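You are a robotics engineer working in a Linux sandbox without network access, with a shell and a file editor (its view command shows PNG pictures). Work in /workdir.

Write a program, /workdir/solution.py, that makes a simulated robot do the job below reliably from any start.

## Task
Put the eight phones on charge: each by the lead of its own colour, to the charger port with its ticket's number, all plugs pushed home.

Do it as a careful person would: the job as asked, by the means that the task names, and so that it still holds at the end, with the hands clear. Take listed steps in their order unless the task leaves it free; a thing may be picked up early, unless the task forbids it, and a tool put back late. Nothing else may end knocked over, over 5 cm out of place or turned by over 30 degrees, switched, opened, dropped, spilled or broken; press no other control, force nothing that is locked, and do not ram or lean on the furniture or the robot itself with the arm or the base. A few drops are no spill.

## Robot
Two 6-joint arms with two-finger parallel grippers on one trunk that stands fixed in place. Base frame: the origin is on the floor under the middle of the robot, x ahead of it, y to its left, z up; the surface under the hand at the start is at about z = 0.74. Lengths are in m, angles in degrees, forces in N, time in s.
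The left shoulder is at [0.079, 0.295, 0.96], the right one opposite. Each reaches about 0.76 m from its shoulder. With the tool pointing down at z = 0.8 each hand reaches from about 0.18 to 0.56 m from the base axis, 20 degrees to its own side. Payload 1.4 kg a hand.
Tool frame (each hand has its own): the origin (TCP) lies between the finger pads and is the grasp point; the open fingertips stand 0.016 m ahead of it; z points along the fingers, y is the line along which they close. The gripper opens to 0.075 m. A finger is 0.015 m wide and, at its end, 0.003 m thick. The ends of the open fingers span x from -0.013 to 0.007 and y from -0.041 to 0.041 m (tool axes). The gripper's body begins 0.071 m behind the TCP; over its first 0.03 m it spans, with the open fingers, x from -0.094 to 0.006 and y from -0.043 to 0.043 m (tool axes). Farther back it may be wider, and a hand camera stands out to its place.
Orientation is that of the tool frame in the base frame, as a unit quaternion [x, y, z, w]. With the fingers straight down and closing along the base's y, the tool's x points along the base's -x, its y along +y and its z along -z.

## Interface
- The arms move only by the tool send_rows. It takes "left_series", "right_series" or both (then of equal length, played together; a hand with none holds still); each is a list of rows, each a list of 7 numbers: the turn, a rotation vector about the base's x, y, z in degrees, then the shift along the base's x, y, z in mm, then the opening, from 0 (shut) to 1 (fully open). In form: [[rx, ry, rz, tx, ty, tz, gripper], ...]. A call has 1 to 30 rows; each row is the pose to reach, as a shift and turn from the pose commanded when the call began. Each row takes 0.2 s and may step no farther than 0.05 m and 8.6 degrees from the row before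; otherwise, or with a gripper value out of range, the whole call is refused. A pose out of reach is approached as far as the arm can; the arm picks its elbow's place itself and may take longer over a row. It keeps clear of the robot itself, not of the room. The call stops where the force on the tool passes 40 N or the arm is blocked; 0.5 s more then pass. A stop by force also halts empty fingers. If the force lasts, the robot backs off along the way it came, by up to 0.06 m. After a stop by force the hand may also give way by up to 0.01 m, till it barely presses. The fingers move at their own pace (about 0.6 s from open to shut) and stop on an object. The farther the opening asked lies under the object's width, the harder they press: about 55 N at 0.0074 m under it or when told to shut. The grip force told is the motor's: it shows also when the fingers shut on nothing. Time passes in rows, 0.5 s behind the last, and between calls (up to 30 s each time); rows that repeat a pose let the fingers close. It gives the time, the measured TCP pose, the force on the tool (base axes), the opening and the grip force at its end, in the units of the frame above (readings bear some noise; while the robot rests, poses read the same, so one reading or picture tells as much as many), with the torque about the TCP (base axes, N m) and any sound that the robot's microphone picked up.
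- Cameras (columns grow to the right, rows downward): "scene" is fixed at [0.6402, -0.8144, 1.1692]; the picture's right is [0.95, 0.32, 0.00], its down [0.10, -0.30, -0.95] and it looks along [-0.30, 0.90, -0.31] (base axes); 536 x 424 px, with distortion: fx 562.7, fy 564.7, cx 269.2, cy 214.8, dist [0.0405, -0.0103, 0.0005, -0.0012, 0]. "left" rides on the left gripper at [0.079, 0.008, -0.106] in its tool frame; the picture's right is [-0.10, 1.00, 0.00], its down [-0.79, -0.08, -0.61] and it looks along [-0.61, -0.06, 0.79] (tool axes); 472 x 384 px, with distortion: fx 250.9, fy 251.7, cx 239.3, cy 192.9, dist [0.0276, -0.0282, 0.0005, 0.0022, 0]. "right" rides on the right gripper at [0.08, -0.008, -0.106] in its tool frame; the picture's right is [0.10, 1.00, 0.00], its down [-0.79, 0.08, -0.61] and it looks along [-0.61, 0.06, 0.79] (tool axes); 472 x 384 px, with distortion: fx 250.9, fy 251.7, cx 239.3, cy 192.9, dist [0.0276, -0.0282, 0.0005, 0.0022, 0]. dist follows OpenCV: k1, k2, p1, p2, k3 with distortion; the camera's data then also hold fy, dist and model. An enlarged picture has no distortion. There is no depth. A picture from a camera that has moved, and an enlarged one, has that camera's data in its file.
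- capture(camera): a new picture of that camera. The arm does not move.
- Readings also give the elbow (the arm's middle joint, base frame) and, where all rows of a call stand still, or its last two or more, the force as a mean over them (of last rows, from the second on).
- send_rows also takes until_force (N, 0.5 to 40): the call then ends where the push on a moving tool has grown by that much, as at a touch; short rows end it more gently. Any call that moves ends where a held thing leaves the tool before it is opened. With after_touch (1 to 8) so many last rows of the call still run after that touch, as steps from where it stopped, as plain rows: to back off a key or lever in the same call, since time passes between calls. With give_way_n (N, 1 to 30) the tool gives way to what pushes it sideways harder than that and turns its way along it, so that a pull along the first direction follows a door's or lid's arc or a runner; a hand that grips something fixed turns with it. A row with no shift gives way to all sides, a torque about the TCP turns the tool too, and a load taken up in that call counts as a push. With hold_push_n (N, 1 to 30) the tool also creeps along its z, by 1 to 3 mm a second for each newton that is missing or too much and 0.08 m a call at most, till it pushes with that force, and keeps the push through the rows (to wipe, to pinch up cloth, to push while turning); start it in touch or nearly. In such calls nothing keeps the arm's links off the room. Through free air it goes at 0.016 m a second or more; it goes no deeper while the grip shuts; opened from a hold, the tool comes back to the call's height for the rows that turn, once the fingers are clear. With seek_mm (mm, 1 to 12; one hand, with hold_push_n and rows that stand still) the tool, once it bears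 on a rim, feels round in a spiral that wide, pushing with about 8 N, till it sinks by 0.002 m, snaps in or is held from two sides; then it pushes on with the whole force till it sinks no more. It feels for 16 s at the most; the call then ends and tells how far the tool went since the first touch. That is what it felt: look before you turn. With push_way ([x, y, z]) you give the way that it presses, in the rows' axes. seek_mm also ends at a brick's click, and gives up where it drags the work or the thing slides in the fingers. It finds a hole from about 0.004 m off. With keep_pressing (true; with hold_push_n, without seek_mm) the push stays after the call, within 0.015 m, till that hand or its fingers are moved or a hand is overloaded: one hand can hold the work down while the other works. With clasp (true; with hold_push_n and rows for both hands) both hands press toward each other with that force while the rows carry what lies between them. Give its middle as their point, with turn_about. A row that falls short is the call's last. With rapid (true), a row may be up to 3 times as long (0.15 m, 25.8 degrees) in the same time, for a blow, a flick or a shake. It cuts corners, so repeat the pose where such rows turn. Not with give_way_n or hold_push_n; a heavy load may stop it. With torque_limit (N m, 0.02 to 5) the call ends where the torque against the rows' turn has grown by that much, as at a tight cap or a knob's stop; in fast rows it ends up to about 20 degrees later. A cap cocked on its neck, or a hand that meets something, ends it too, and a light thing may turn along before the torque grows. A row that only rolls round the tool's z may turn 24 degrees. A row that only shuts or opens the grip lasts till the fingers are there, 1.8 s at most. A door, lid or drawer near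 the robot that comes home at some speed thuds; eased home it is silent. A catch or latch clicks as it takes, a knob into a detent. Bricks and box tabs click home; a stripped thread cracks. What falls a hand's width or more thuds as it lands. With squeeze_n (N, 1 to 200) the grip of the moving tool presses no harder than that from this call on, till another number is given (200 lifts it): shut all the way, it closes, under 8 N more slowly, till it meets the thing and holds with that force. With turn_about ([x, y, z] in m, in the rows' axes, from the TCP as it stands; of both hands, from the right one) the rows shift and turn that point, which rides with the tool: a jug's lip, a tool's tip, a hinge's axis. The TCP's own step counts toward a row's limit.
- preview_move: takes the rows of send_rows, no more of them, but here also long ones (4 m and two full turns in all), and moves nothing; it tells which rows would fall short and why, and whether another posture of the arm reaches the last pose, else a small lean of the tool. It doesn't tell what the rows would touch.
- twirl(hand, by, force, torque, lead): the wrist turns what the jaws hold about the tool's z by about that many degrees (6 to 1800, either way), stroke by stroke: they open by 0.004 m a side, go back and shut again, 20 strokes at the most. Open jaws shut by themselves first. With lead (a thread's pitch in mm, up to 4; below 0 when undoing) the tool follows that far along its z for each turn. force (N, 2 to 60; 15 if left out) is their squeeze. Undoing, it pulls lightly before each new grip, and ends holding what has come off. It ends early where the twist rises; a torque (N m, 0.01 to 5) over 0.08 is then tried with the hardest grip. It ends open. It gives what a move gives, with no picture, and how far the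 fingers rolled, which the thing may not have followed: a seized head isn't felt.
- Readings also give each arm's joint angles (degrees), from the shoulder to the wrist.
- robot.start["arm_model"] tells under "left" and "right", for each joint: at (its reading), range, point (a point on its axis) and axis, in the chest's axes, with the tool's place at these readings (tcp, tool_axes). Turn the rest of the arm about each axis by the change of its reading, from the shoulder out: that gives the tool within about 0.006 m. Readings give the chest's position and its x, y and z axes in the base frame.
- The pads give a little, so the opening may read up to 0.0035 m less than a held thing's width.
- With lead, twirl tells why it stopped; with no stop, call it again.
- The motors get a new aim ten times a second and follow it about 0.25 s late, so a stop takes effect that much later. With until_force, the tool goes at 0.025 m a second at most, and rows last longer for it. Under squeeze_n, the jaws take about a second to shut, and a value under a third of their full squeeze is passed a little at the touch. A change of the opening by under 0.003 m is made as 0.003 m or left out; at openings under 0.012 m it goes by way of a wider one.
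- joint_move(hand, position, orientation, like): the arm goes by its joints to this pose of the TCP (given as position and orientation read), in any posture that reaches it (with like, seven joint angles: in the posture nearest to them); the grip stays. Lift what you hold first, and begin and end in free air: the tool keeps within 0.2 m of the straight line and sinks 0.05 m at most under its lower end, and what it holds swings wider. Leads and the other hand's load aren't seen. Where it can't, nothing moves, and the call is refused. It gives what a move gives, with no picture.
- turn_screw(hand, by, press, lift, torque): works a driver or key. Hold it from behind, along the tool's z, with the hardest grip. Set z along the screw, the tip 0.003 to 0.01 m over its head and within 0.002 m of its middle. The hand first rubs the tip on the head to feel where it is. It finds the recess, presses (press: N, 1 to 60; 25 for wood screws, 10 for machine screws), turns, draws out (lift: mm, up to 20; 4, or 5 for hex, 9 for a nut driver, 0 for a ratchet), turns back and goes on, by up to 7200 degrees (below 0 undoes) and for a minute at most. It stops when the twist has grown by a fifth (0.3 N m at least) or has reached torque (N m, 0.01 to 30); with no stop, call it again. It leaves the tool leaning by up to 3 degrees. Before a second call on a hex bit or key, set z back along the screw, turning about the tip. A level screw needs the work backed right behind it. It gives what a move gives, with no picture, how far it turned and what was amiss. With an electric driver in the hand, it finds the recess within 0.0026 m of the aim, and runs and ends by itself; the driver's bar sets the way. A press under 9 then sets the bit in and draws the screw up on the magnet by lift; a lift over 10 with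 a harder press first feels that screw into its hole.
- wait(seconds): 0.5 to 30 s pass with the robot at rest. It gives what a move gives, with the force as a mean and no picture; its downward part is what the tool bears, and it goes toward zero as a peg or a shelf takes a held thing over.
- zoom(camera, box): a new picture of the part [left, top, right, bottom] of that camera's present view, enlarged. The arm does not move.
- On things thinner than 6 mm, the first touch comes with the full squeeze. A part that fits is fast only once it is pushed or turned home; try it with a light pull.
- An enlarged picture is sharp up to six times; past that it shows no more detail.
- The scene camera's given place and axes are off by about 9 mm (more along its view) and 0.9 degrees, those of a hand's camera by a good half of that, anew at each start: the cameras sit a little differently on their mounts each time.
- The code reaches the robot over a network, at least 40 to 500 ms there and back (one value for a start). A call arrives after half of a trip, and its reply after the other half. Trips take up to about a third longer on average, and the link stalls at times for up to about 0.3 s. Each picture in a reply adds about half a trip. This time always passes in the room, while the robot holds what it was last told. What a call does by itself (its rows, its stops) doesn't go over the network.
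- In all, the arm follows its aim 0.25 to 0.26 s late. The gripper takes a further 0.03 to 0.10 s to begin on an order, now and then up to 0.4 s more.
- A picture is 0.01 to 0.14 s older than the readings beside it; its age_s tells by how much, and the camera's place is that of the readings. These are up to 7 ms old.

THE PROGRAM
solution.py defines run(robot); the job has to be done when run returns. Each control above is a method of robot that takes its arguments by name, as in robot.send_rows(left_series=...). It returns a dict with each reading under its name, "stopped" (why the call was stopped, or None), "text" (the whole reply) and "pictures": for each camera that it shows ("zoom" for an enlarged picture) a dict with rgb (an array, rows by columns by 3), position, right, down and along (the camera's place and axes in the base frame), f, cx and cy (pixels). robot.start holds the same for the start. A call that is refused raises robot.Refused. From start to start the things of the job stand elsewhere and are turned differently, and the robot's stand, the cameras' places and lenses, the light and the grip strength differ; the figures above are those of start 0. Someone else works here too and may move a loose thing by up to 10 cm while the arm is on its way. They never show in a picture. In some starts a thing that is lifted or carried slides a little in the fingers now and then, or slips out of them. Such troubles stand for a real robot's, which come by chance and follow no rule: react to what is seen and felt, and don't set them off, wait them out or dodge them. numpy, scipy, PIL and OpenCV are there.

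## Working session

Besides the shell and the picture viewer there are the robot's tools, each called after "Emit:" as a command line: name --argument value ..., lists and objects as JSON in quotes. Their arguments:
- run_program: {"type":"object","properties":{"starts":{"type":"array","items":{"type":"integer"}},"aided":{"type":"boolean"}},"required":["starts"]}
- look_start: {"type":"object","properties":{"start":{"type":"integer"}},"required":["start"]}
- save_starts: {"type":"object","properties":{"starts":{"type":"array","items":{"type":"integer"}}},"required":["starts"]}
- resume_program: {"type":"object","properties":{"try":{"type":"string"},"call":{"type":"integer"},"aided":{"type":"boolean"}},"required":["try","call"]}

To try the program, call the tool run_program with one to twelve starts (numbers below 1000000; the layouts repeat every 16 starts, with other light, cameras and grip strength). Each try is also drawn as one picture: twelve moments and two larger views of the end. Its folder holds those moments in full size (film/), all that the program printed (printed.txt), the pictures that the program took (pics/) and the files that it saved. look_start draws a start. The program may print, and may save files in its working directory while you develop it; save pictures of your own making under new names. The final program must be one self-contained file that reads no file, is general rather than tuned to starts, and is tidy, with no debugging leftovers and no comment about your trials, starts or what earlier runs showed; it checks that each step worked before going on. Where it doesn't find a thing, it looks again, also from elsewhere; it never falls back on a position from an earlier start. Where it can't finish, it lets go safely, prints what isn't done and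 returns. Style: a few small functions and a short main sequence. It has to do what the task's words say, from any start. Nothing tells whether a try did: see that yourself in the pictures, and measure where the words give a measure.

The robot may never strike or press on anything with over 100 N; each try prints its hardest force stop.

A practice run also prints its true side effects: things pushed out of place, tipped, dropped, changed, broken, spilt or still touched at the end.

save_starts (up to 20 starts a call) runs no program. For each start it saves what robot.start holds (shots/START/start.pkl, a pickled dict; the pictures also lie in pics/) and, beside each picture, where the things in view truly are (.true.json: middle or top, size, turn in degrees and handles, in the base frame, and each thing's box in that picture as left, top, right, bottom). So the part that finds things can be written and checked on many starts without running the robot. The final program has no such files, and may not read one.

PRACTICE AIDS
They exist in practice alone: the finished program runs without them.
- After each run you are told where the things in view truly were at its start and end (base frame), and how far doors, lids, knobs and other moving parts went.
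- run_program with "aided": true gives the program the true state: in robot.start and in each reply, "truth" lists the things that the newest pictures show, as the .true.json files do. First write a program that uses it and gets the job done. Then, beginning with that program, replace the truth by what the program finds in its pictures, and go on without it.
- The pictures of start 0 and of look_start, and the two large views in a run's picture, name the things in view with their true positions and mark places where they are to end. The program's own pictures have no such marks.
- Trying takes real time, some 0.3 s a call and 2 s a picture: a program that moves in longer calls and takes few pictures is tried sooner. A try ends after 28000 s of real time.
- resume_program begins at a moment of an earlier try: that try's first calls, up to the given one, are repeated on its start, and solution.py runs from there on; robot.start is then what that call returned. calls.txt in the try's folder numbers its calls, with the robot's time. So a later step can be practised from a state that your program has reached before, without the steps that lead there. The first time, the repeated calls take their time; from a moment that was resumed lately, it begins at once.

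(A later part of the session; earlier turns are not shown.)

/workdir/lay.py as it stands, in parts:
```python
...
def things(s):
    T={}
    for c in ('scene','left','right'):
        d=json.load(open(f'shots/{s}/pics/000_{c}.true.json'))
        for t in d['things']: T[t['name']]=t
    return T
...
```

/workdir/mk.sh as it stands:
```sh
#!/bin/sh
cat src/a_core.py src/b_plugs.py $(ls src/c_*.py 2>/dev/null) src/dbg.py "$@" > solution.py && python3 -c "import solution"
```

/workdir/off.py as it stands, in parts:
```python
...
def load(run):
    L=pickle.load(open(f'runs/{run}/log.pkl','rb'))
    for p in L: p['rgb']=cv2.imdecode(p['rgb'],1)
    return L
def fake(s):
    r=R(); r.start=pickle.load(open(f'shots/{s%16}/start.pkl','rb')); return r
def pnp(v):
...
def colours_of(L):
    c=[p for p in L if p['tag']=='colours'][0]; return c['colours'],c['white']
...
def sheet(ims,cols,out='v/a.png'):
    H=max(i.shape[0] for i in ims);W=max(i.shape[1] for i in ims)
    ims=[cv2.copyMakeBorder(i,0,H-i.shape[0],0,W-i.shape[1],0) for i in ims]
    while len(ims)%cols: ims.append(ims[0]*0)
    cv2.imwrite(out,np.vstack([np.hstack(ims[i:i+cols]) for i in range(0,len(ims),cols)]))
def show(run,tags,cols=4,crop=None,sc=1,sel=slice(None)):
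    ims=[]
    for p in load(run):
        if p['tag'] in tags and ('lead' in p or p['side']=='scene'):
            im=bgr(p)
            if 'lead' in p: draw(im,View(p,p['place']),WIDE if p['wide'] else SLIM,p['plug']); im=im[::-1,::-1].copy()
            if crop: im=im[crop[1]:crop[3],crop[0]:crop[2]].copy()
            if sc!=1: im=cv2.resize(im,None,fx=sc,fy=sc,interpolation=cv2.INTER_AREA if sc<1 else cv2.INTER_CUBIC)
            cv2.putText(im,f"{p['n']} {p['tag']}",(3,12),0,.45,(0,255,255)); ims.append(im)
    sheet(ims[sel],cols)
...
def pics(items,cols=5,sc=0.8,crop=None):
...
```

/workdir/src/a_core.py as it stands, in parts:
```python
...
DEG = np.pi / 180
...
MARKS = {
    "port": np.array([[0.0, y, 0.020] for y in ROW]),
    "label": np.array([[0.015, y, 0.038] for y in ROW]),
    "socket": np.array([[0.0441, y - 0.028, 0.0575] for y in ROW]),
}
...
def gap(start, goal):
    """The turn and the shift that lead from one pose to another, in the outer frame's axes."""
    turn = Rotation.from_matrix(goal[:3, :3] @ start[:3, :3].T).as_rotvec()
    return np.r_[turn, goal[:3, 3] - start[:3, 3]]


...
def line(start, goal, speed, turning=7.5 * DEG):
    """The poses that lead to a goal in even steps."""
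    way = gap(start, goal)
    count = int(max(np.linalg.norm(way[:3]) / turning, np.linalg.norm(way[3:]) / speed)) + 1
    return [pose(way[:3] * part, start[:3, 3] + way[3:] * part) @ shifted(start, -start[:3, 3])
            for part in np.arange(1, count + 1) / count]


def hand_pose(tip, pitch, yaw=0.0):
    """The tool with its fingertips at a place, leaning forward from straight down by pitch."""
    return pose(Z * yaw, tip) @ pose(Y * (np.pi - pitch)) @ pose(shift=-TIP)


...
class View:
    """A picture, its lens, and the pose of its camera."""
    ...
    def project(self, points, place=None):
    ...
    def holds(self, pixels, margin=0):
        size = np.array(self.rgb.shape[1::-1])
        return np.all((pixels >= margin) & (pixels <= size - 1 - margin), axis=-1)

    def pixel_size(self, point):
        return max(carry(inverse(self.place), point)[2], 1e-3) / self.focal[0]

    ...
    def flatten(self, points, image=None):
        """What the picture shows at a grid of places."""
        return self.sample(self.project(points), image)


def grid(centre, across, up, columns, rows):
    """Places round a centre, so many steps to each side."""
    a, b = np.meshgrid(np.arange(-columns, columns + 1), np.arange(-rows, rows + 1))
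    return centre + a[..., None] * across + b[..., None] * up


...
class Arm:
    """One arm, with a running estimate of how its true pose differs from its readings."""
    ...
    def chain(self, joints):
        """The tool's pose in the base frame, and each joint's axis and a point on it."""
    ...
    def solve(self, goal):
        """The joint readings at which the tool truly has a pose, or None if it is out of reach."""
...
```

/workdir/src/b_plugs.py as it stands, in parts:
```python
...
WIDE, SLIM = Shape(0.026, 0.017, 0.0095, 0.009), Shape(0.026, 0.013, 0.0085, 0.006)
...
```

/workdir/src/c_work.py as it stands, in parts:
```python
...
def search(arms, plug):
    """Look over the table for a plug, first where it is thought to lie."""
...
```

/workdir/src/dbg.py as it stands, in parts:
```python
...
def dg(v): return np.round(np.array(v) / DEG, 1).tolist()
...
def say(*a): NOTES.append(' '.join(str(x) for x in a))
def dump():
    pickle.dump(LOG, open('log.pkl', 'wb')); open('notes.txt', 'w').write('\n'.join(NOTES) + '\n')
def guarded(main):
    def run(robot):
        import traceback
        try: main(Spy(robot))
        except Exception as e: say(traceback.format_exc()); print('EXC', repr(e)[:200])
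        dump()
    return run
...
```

```bash
cd /workdir && python3 lay.py && python3 -c "
from lay import *
for s in range(16):
    T=things(s)
    P=[(round(t['centre'][0],3),round(t['centre'][1],3),int(t['yaw']+90),n.split()[0][:3]+n.split()[1][0]) for n,t in T.items() if 'plug' in n]
    P.sort()
    print(s,len(P),P[:5])
"
```

```text
0 10 [(0.337, 0.403, -30, 'blus'), (0.358, 0.437, -30, 'bluw'), (0.373, 0.329, 13, 'redw'), (0.381, 0.29, 13, 'reds'), (0.424, -0.018, -6, 'whis')]
1 10 [(0.354, 0.372, 30, 'bluw'), (0.376, 0.121, -5, 'gres'), (0.38, 0.343, 34, 'blus'), (0.382, 0.161, -6, 'grew'), (0.408, -0.066, 0, 'whis')]
2 10 [(0.382, 0.095, -19, 'yels'), (0.397, 0.133, -19, 'yelw'), (0.426, -0.066, -13, 'whis'), (0.437, -0.028, -13, 'whiw'), (0.452, 0.344, -9, 'blus')]
3 10 [(0.371, 0.359, 4, 'redw'), (0.372, 0.319, 4, 'reds'), (0.38, 0.002, -2, 'whis'), (0.381, 0.401, -9, 'blus'), (0.382, 0.042, -2, 'whiw')]
4 10 [(0.331, 0.297, 23, 'redw'), (0.345, 0.133, -6, 'yelw'), (0.345, 0.26, 23, 'reds'), (0.347, 0.094, -7, 'yels'), (0.35, 0.377, -3, 'blus')]
5 10 [(0.383, 0.075, -5, 'yels'), (0.388, 0.115, -5, 'yelw'), (0.388, 0.184, -20, 'gres'), (0.392, -0.025, 19, 'whiw'), (0.395, 0.352, -14, 'blus')]
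6 10 [(0.371, -0.066, 1, 'whis'), (0.372, -0.026, 1, 'whiw'), (0.398, 0.3, 36, 'redw'), (0.409, 0.173, -4, 'gres'), (0.42, 0.265, 34, 'reds')]
7 10 [(0.322, 0.159, -10, 'gres'), (0.33, 0.198, -10, 'grew'), (0.341, -0.067, -17, 'whis'), (0.344, -0.029, -19, 'whiw'), (0.384, 0.357, -27, 'blus')]
8 10 [(0.335, 0.104, -51, 'yels'), (0.336, 0.269, -9, 'reds'), (0.341, -0.058, -7, 'whis'), (0.344, 0.308, -9, 'redw'), (0.347, -0.018, -7, 'whiw')]
9 10 [(0.322, 0.336, 0, 'reds'), (0.323, 0.376, 0, 'redw'), (0.365, 0.45, -27, 'blus'), (0.384, 0.485, -27, 'bluw'), (0.392, 0.195, -25, 'yels')]
10 10 [(0.363, 0.349, -27, 'blus'), (0.383, 0.384, -28, 'bluw'), (0.392, 0.09, 1, 'yels'), (0.392, 0.13, 1, 'yelw'), (0.412, 0.177, -19, 'gres')]
11 10 [(0.391, 0.365, 2, 'blus'), (0.391, 0.405, 2, 'bluw'), (0.394, 0.097, -4, 'yels'), (0.398, 0.136, -4, 'yelw'), (0.435, 0.216, 4, 'grew')]
12 10 [(0.344, 0.288, 4, 'redw'), (0.345, 0.248, 4, 'reds'), (0.399, 0.106, -1, 'yels'), (0.401, 0.146, -1, 'yelw'), (0.439, 0.355, 18, 'bluw')]
13 10 [(0.342, 0.106, -4, 'yels'), (0.349, 0.147, -1, 'yelw'), (0.371, 0.296, 12, 'redw'), (0.378, 0.403, 17, 'bluw'), (0.379, 0.257, 12, 'reds')]
14 10 [(0.409, 0.102, -5, 'yels'), (0.409, 0.387, 23, 'bluw'), (0.414, 0.142, -5, 'yelw'), (0.42, 0.346, 22, 'blus'), (0.428, 0.303, -7, 'redw')]
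15 10 [(0.312, 0.391, 12, 'bluw'), (0.315, 0.119, -9, 'gres'), (0.316, 0.16, -7, 'grew'), (0.319, 0.351, 12, 'blus'), (0.364, 0.302, 25, 'redw')]
```

View /workdir/v/a.png

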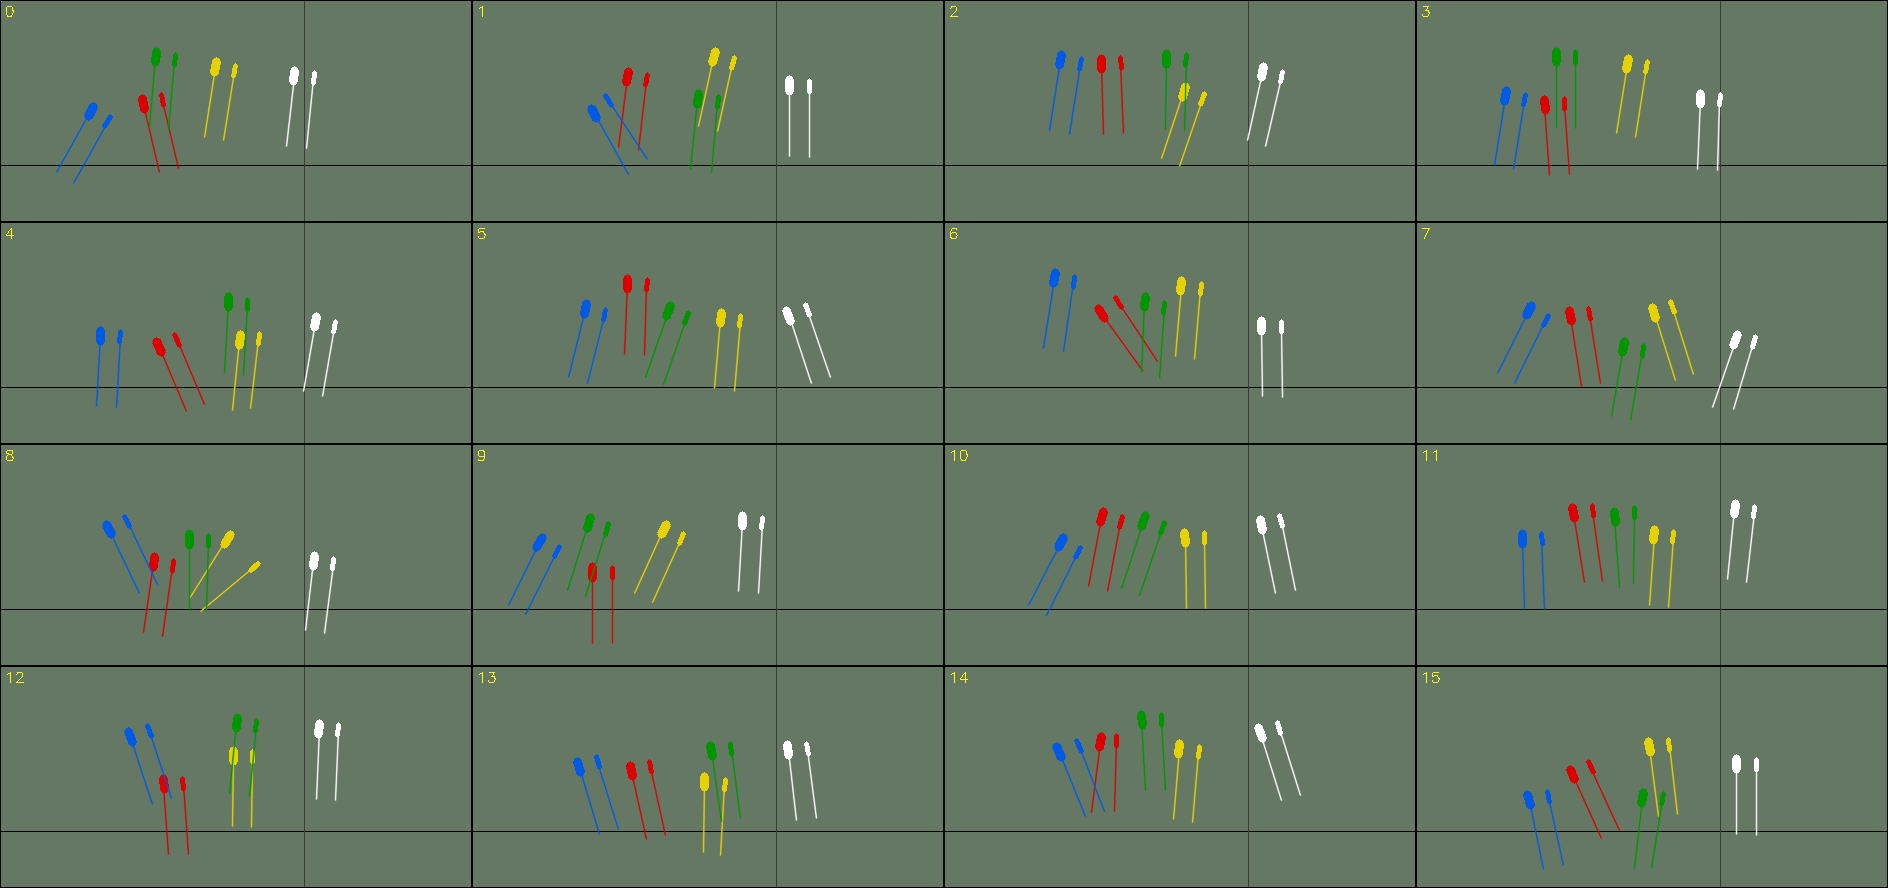

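```bash
cd /workdir && cat > src/x5.py <<'E'
def main(robot):
    arms=[Arm(robot,s) for s in('left','right')]; robot.arms=arms
    robot=robot.r
    a=arms[0]
    out={}
    here=a.chain(a.joints)[0]
    first=True
    for pitch in (30,20,10,0):
      for yaw in (-60,-30,0,30,60):
        for y in (0.0,0.1,0.2,0.3,0.4,0.5):
            goals=[hand_pose([x,y,0.735],pitch*DEG,yaw*DEG) for x in np.arange(0.42,0.19,-0.01)]
            rows=[np.r_[gap(here,g)[:3]/DEG,gap(here,g)[3:]*1000,0].round(3).tolist() for g in goals]
            try: r=robot.preview_move(left_series=rows)
            except robot.Refused as e: out[pitch,yaw,y]='REF '+str(e); continue
            if first: say(repr({k:v for k,v in r.items()})[:3000]); first=False
            out[pitch,yaw,y]=r['text']
    pickle.dump(out,open('prev.pkl','wb'))
run=guarded(main)
E
./mk.sh src/x5.py && python3 -c "
from off import *
pics([('014_start12',[661,663,669,671,673,675,677]),('014_start12',[p['n'] for p in load('014_start12') if p['tag']=='table' and p['n']>655][:5])],cols=4,sc=1)
print([(p['n'],p['tag']) for p in load('014_start12') if p['n']>655])"
```

```text
[(662, 'table'), (664, 'table'), (666, 'hover'), (667, 'hover'), (670, 'table'), (672, 'table'), (674, 'table'), (676, 'table'), (678, 'table'), (680, 'hover'), (681, 'hover'), (684, 'table'), (686, 'hover'), (687, 'hover'), (690, 'table'), (692, 'hover'), (693, 'hover'), (696, 'inspect'), (697, 'inspect'), (698, 'inspect'), (700, 'inspect'), (701, 'inspect'), (702, 'inspect'), (705, 'inspect'), (706, 'inspect'), (707, 'inspect'), (709, 'inspect'), (710, 'inspect'), (711, 'inspect'), (714, 'end'), (717, 'end')]
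```

Emit:
run_program --starts '[9]'

```text
start 9: the program ran to its end; ended at 23 s after 120 calls; force stops 0; side effects: none; picture: runs/015_start9/film.png
truly, at the start (base frame, m): red charging lead middle [0.238, 0.357, 0.742]; red wide plug middle [0.323, 0.376, 0.745], turned -90.0 degrees; red slim plug middle [0.322, 0.336, 0.744], turned -90.0 degrees; yellow charging lead middle [0.325, 0.248, 0.742]; yellow wide plug middle [0.41, 0.231, 0.745], turned -115.0 degrees; yellow slim plug middle [0.392, 0.195, 0.744], turned -115.0 degrees; blue charging lead middle [0.3, 0.506, 0.742]; blue wide plug middle [0.384, 0.485, 0.745], turned -117.0 degrees; blue slim plug middle [0.365, 0.45, 0.744], turned -117.0 degrees; white charging lead middle [0.34, 0.055, 0.742]; white wide plug middle [0.426, 0.07, 0.745], turned -93.0 degrees; white slim plug middle [0.423, 0.03, 0.744], turned -93.0 degrees; green charging lead middle [0.355, 0.337, 0.742]; green wide plug middle [0.423, 0.384, 0.745], turned -108.0 degrees; green slim plug middle [0.41, 0.347, 0.744], turned -108.0 degrees; pink charging lead middle [0.265, 0.116, 0.742]
truly, at the end (base frame, m): red charging lead middle [0.238, 0.357, 0.742]; red wide plug middle [0.323, 0.376, 0.745], turned -90.0 degrees; red slim plug middle [0.322, 0.336, 0.744], turned -90.0 degrees; yellow charging lead middle [0.325, 0.248, 0.742]; yellow wide plug middle [0.41, 0.231, 0.745], turned -115.0 degrees; yellow slim plug middle [0.392, 0.195, 0.744], turned -115.0 degrees; blue charging lead middle [0.3, 0.506, 0.742]; blue wide plug middle [0.384, 0.485, 0.745], turned -117.0 degrees; blue slim plug middle [0.365, 0.45, 0.744], turned -117.0 degrees; white charging lead middle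 [0.34, 0.055, 0.742]; white wide plug middle [0.426, 0.07, 0.745], turned -93.0 degrees; white slim plug middle [0.423, 0.03, 0.744], turned -93.0 degrees; green charging lead middle [0.355, 0.337, 0.742]; green wide plug middle [0.423, 0.384, 0.745], turned -108.0 degrees; green slim plug middle [0.41, 0.347, 0.744], turned -108.0 degrees; pink charging lead middle [0.265, 0.116, 0.742]
```

```bash
cd /workdir && head -c 1800 runs/015_start9/notes.txt; python3 -c "
import pickle,re
o=pickle.load(open('runs/015_start9/prev.pkl','rb'))
print(o[30,0,0.3][:1200])
"; python3 -c "
from off import *
pics([('014_start12',[662,667,670,672,678,681,714])],cols=4,sc=1)"
```

```text
{'stopped': None, 'text': 'left hand would fall short: row 1, 2, 3, 4, 5, 6, 7, 8, 9, 10, 11, 12, 13, 14, 15, 16, 17, 18, 19, 20, 21, 22, 23 (row 1: the arm would meet the other arm; short by 0.16 m and 28.0 degrees; no clear posture reaches the last pose from here)', 'left hand would fall short': 'row 1, 2, 3, 4, 5, 6, 7, 8, 9, 10, 11, 12, 13, 14, 15, 16, 17, 18, 19, 20, 21, 22, 23 (row 1: the arm would meet the other arm; short by 0.16 m and 28.0 degrees; no clear posture reaches the last pose from here)', 'pictures': {}}
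left hand would fall short: row 12, 13, 14, 15, 16, 17, 18, 19, 20, 21, 22, 23 (row 12: the arm would meet the robot's body; short by 0.008 m and 0.0 degrees; no clear posture reaches the last pose from here)
```

View /workdir/v/a.png

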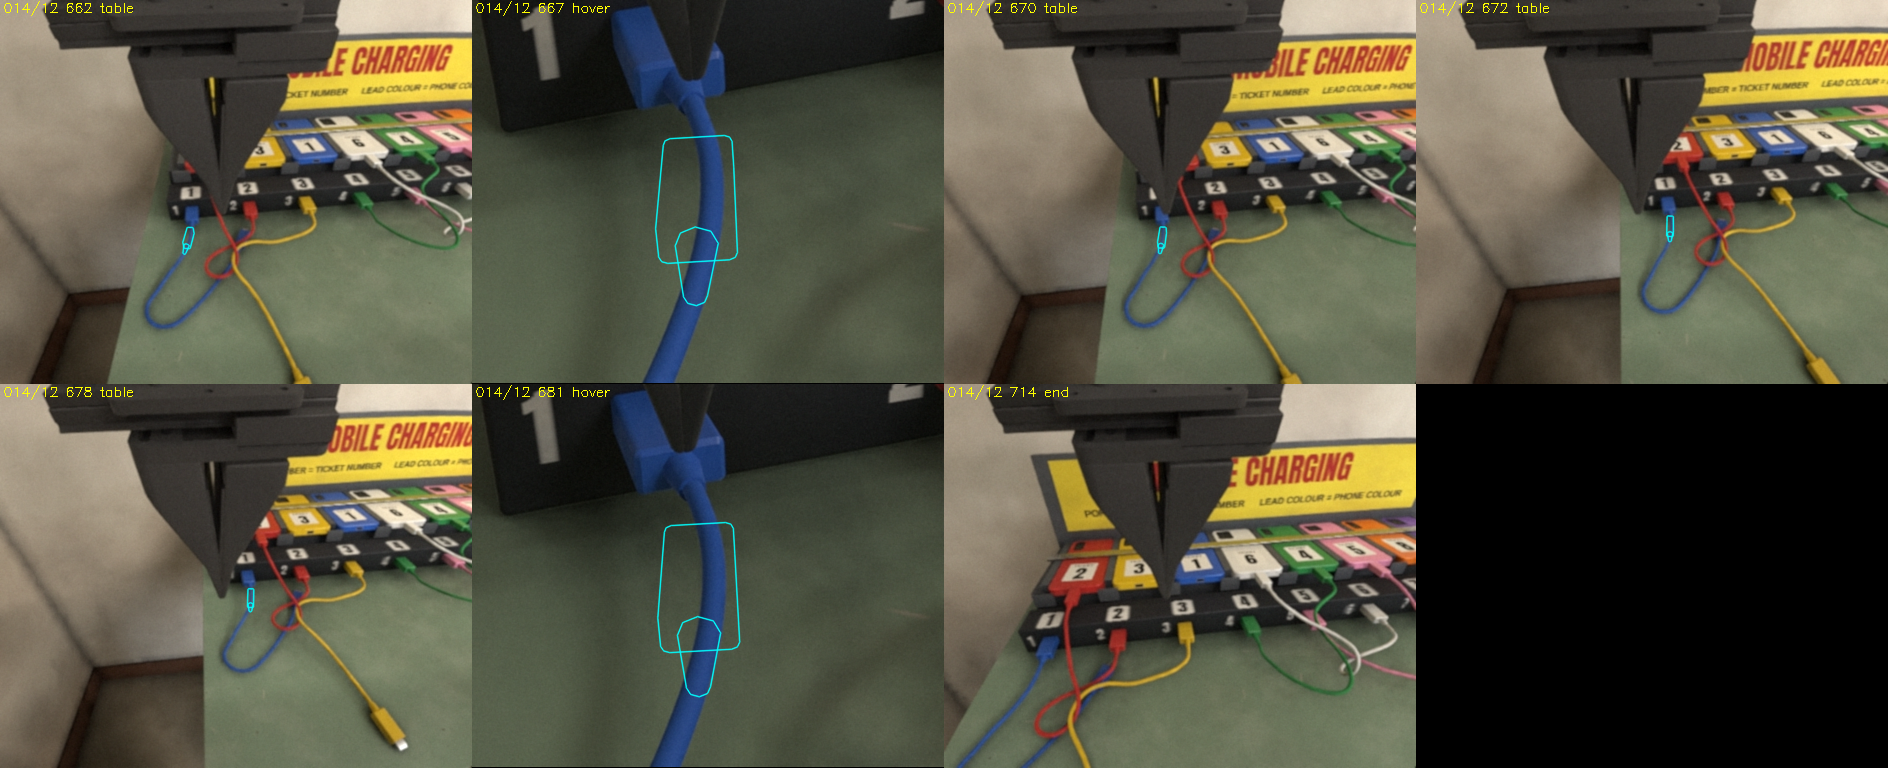

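```bash
cd /workdir && python3 -c "
import pickle,re
o=pickle.load(open('runs/015_start9/prev.pkl','rb'))
for pitch in (30,20,10,0):
  print('pitch',pitch)
  for yaw in (-60,-30,0,30,60):
    s=''
    for y in (0.0,0.1,0.2,0.3,0.4,0.5):
        t=o[pitch,yaw,y]; m=re.search(r'short: row ([\d, ]+) \((.*?);',t)
        if not m: s+=' %12s'%'ok'; continue
        rows=[int(x) for x in m.group(1).split(',')]
        ok=[round(0.42-0.01*(i-1),2) for i in range(1,24) if i not in rows]
        s+=' %12s'%((f'{min(ok)}-{max(ok)}' if ok else 'none')+m.group(2)[-3:])
    print('%4d'%yaw,s)
"
```

```text
pitch 30
 -60       nonearm 0.24-0.42ody 0.24-0.42ody 0.24-0.42ody 0.24-0.42ody 0.25-0.42er)
 -30       nonearm  0.3-0.42ody  0.3-0.42ody  0.3-0.42ody 0.23-0.42ody           ok
   0       nonearm 0.34-0.42arm 0.32-0.42ody 0.32-0.42ody 0.32-0.42ody           ok
  30       nonearm      nonearm 0.31-0.42ody 0.31-0.42ody 0.31-0.42ody  0.3-0.42ody
  60       nonearm      nonearm 0.26-0.42ody 0.26-0.42ody 0.26-0.42ody 0.26-0.42ody
pitch 20
 -60       nonearm 0.28-0.42arm 0.24-0.42ody 0.24-0.42ody 0.23-0.42ody 0.21-0.42er)
 -30       nonearm 0.29-0.42arm 0.29-0.42ody 0.29-0.42ody 0.22-0.42ody           ok
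   0       nonearm  0.3-0.42arm  0.3-0.42ody  0.3-0.42ody  0.3-0.42ody           ok
  30       nonearm 0.42-0.42arm 0.29-0.42ody 0.29-0.42ody 0.29-0.42ody 0.29-0.42ody
  60       nonearm 0.42-0.42arm 0.25-0.42ody 0.25-0.42ody 0.25-0.42ody 0.25-0.42ody
pitch 10
 -60       nonearm 0.41-0.42arm 0.23-0.42ody 0.23-0.42ody 0.23-0.42ody           ok
 -30       nonearm 0.39-0.42arm 0.27-0.42ody 0.27-0.42ody 0.21-0.42ody           ok
   0       nonearm 0.37-0.42arm 0.29-0.42ody 0.29-0.42ody 0.28-0.42ody           ok
  30       nonearm 0.28-0.42ody 0.28-0.42ody 0.28-0.42ody 0.28-0.42ody           ok
  60       nonearm 0.24-0.42arm 0.24-0.42ody 0.24-0.42ody 0.24-0.42ody 0.24-0.42ody
pitch 0
 -60       nonearm 0.41-0.42arm 0.22-0.42ody 0.22-0.42ody 0.22-0.42ody           ok
 -30       nonearm 0.38-0.42arm 0.24-0.42ody 0.24-0.42ody           ok           ok
   0       nonearm 0.34-0.42arm 0.25-0.42ody 0.25-0.42ody 0.25-0.42ody           ok
  30       nonearm 0.24-0.42ody 0.24-0.42ody 0.24-0.42ody 0.24-0.42ody           ok
  60       nonearm 0.22-0.42ody 0.22-0.42ody 0.22-0.42ody 0.22-0.42ody 0.21-0.42ody
```

```bash
cd /workdir && python3 -c "
from off import *
items=[]
for r in ('013_start5','013_start13','014_start8','014_start9','014_start12'):
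    P=[p for p in load(r) if p['tag']=='table' and 'lead' in p and not p['wide']]
    ns=[]
    for lead in (0,1,5,4):
        ns+= [p['n'] for p in P if p['lead']==lead][:1]
    items.append((r,ns))
pics(items,cols=4,sc=1,crop=(0,150,472,384))"
```

```text
(no output)
```

View /workdir/v/a.png

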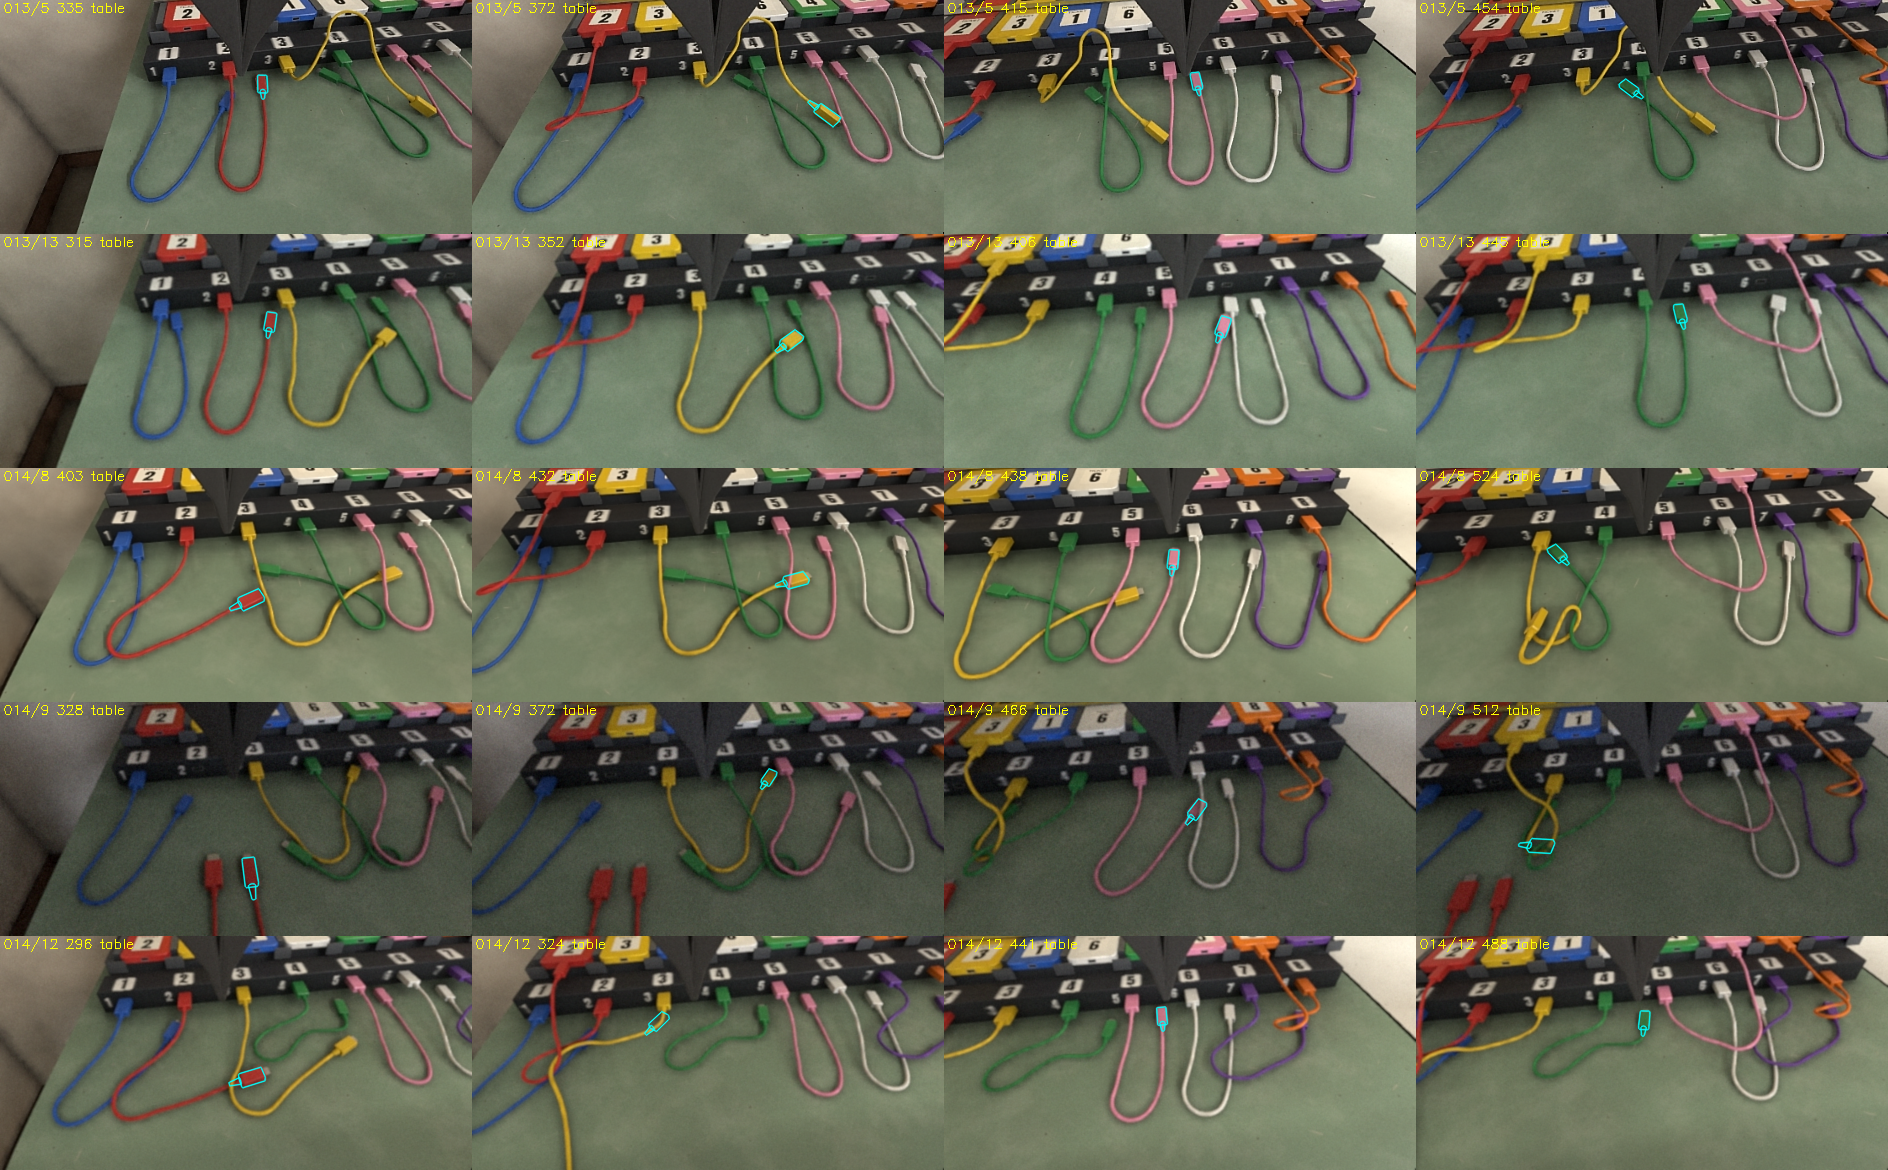

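```bash
cd /workdir && ls runs/014_start12/film; python3 -c "
import cv2,numpy as np,glob
f=sorted(glob.glob('runs/014_start12/film/*'))
a=cv2.imread('start0/pics/000_scene.png'); print(a.shape)
ims=[cv2.imread(x) for x in f]; print([i.shape for i in ims][:3])
from off import sheet
sheet([cv2.resize(i,None,fx=600/i.shape[1],fy=600/i.shape[1]) for i in ims[1:12:2]],3)"
```

```text
00_0s.png
01_37s.png
02_84s.png
03_125s.png
04_180s.png
05_278s.png
06_387s.png
07_592s.png
08_692s.png
09_814s.png
10_1005s.png
11_1133s.png
(424, 536, 3)
[(400, 640, 3), (400, 640, 3), (400, 640, 3)]
```

View /workdir/v/a.png

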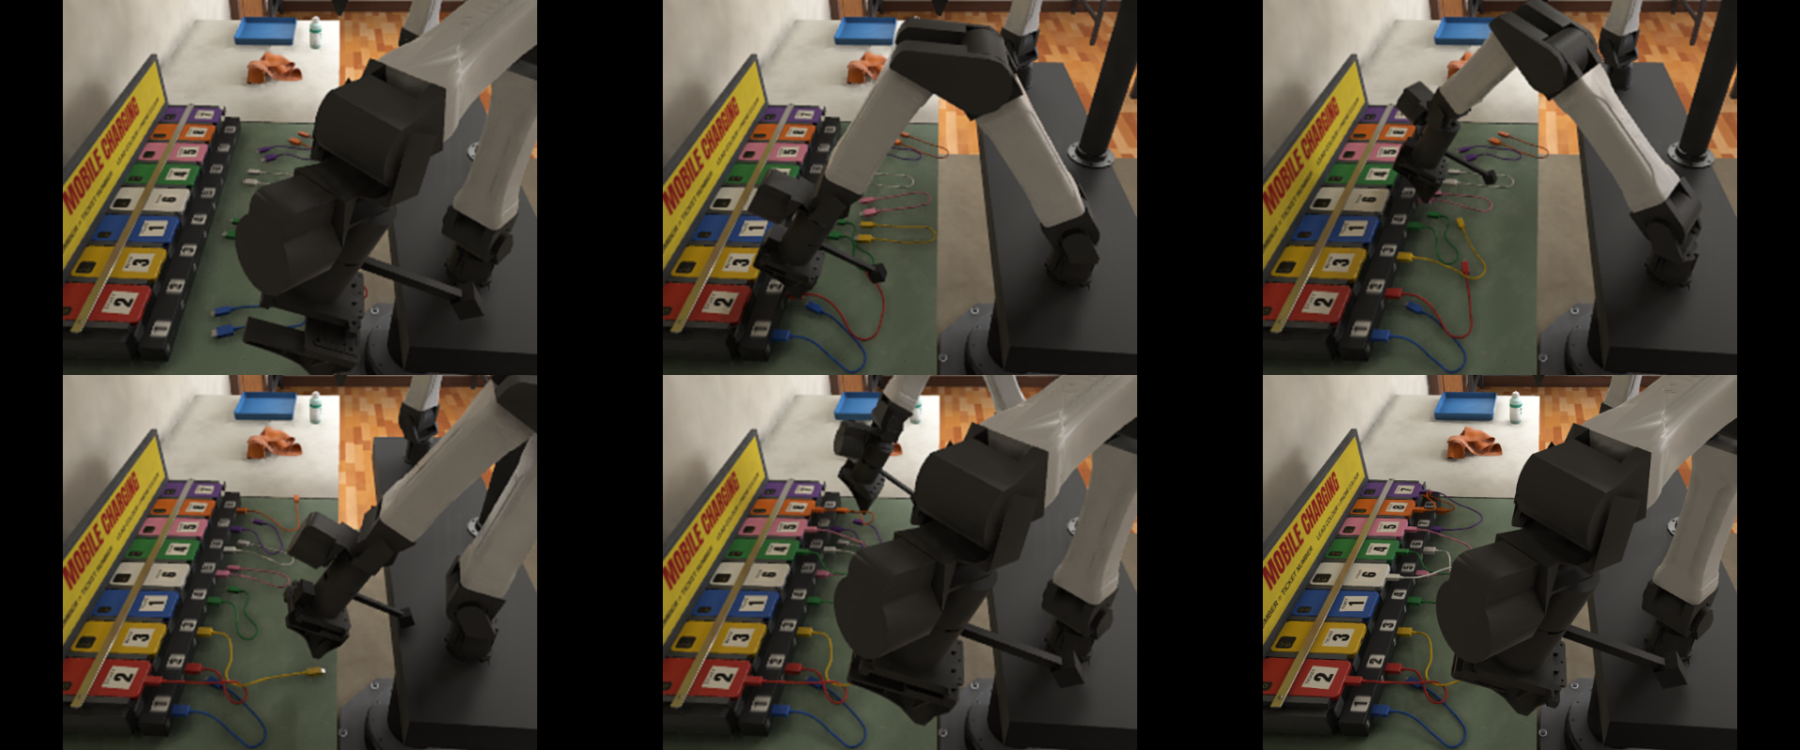

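```bash
cd /workdir && python3 -c "
import cv2,numpy as np,glob
from off import sheet
ims=[cv2.imread(f'shots/{s}/pics/000_scene.png') for s in (0,3,7)]
ims=[cv2.resize(np.uint8(255*(i/255.)**0.6),None,fx=1.15,fy=1.15) for i in ims]
sheet(ims,3)"
```

```text
(no output)
```

View /workdir/v/a.png

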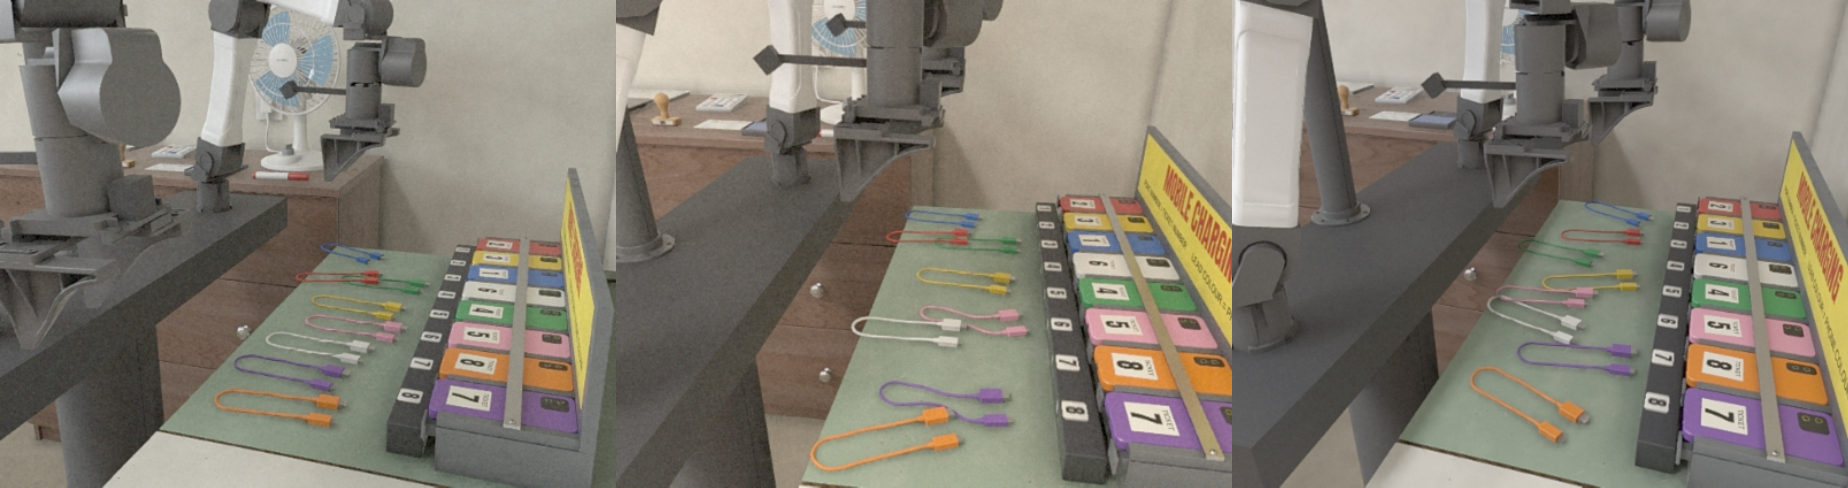

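```bash
cd /workdir && cat > t.py <<'E'
from off import *
a=Arm(fake(0),'left'); print(dg(a.limits))
a.state[a.RACK]=[0,0,0,0.74]
for pitch in (30,15,0):
  print('pitch',pitch)
  for x in (0.24,0.3,0.36,0.42):
    s=''
    for y in (-0.1,0.05,0.2,0.35,0.48):
        ok=[w for w in range(-180,180,10) if a.solve(hand_pose([x,y,0],pitch*DEG,w*DEG)) is not None]
        runs=[]
        for w in ok:
            if runs and runs[-1][1]==w-10: runs[-1][1]=w
            else: runs.append([w,w])
        s+='%28s'%runs
    print(x,s)
E
python3 t.py
```

```text
[[-148.0, 173.0], [-88.0, 118.0], [2.0, 175.0], [-88.0, 88.0], [2.0, 178.0], [-118.0, 118.0]]
pitch 30
0.24                 [[-170, 40]]                [[-150, 40]]                [[-120, 70]]     [[-80, -20], [50, 110]]                [[-50, 140]]
0.3                 [[-160, 40]]                [[-150, 50]]                [[-120, 70]]                [[-80, 110]]                [[-60, 140]]
0.36                 [[-150, 50]]                [[-140, 60]]                [[-120, 80]]                [[-90, 110]]                [[-70, 130]]
0.42                 [[-120, 30]]                [[-140, 70]]                [[-120, 80]]                [[-90, 110]]                [[-70, 130]]
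pitch 15
0.24                 [[-170, 40]]                [[-160, 60]]                [[-140, 80]]                [[-90, 130]]                [[-60, 150]]
0.3                 [[-170, 50]]                [[-160, 60]]                [[-130, 90]]               [[-100, 120]]                [[-70, 150]]
0.36                 [[-160, 60]]                [[-150, 70]]                [[-130, 90]]               [[-100, 120]]                [[-80, 140]]
0.42                 [[-110, 10]]                [[-140, 70]]                [[-120, 90]]               [[-100, 120]]                [[-80, 140]]
pitch 0
0.24                 [[-170, 50]]                [[-170, 60]]                [[-150, 90]]               [[-110, 140]]                [[-80, 170]]
0.3                 [[-170, 60]]                [[-160, 70]]               [[-140, 100]]               [[-110, 130]]                [[-80, 160]]
0.36     [[-170, -110], [10, 60]]                [[-160, 80]]               [[-140, 100]]               [[-110, 130]]                [[-90, 150]]
0.42     [[-160, -150], [60, 70]]                [[-150, 80]]               [[-130, 100]]               [[-110, 130]]                [[-90, 140]]
```

```bash
cd /workdir && cat > t.py <<'E'
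from off import *
def track(run,lead,wide,lo):
    L=load(run); C,W=colours_of(L); ports=[1,2,0,5,3,4,7,6]
    mouth=MARKS['port'][ports[lead]] if wide else MARKS['socket'][lead]; shape=WIDE if wide else SLIM
    out=[];ims=[]
    for p in L:
        if p['n']<lo or 'place' not in p or p['tag'] not in('table','hover','far','inspect'): continue
        v=View(p,p['place'])
        if not v.holds(v.project(mouth-X*0.013),25) or v.pixel_size(mouth)>0.0013: continue
        if not p['box']: pnp(v)
        g=grid(mouth-X*0.02+Z*0.004,-Y*0.0003,-X*0.0003,60,90)
        im=np.uint8(v.flatten(g))[...,::-1].copy()
        im=np.uint8(255*(im/255.)**0.7)
        for x in (0,-0.026): cv2.line(im,(0,int(90-(x+0.02)/0.0003)),(20,int(90-(x+0.02)/0.0003)),(0,255,255))
        cv2.putText(im,f"{p['n']}",(3,12),0,.45,(0,255,255)); ims.append(im)
    k=max(1,len(ims)/15); return [ims[int(i*k)] for i in range(min(15,len(ims)))]+[ims[0]*0]*(15-len(ims))
sheet(track('014_start8',2,True,78)+track('014_start8',0,False,430)+track('014_start9',1,True,133)+track('014_start9',1,False,416),15)
E
python3 t.py; grep -n -B3 -A3 "push 2[024].*True" runs/014_start8/notes.txt | head -20 | cut -c1-150
```

```text
31-  push 13 [-3.6, -1.1, 2.2] [-9.4, -0.2, 0.9] False
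32-  push 17 [-1.9, -1.0, 2.7] [-14.1, -1.3, 0.9] False
33-  push 20 [-0.4, -1.4, 3.7] [-16.6, -1.1, -4.7] False
34:  push 22 [4.4, -1.3, 4.2] [-17.0, -0.4, -3.5] True
35-== checkpoint 78 next
36-PLUG red wide 0 t 114.6
37- search 0.87 [0.0, 0.0, -10.0] [-111.2, 217.4, 4.8]
--
51-  push 13 [-2.7, 0.2, 2.6] [-9.6, -0.5, -3.0] False
52-  push 17 [-0.3, 0.9, 3.0] [-12.2, -0.4, -1.9] False
53-  push 20 [1.1, 1.2, 3.6] [-18.2, -0.8, -0.5] False
54:  push 22 [5.4, 1.2, 4.2] [-15.2, -0.7, -6.7] True
55-== checkpoint 107 next
56-PLUG yellow wide 0 t 156.1
57- search 0.87 [0.0, 0.0, -30.0] [-64.7, 64.6, 4.8]
--
84-  push 9 [-4.8, 0.9, 2.0] [-10.3, 0.7, 0.4] False
85-  push 13 [-2.0, 1.7, 3.2] [-11.3, -1.3, -0.9] False
86-  push 17 [-0.9, 1.3, 3.4] [-14.6, -0.6, -2.3] False
87:  push 20 [3.9, 1.6, 3.6] [-12.3, -0.7, -5.1] True
```

View /workdir/v/a.png

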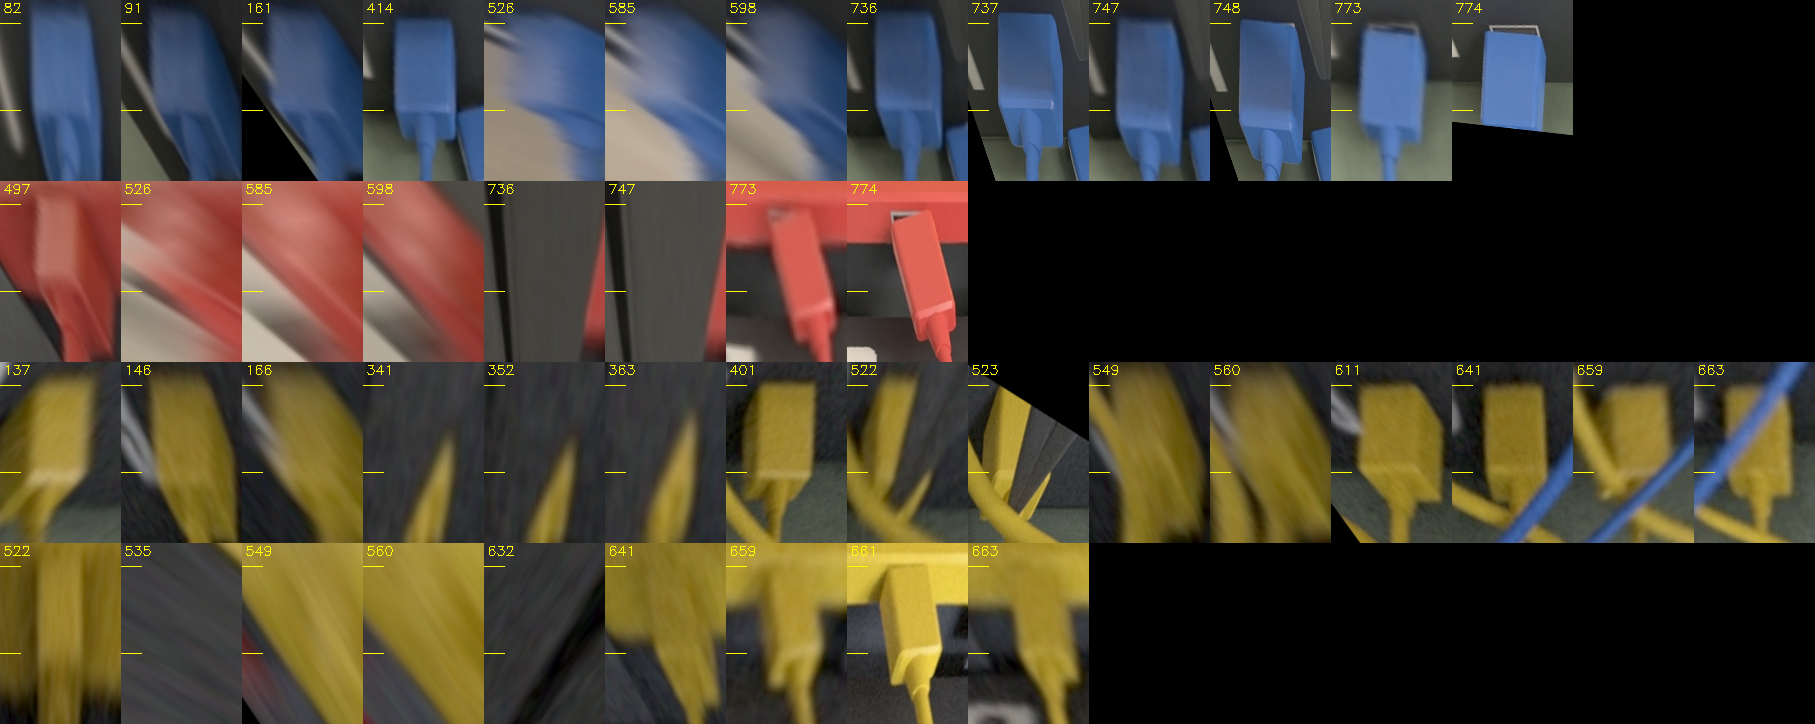

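```bash
cd /workdir && python3 -c "
from off import *
items=[]
for r in ('013_start5','013_start13','014_start8','014_start9'):
    L=load(r)
    i=[k for k,p in enumerate(L) if p['tag']=='table' and p.get('lead')==2 and not p['wide']][-1]
    P=[p for p in L[i:] if not p.get('box')]
    ns=[P[0]['n']]+[p['n'] for p in P if p['tag']=='far'][:1]+[p['n'] for p in P if p['tag']=='inspect'][:1]+[p['n'] for p in P if p['tag']=='end'][:1]
    print(ns); items.append((r,ns+[]))
pics(items,cols=4,sc=1,crop=(0,130,472,384))"
```

```text
[567, 578, 608]
[562, 573, 640]
[745, 756, 773, 791]
[630, 641, 659, 677]
```

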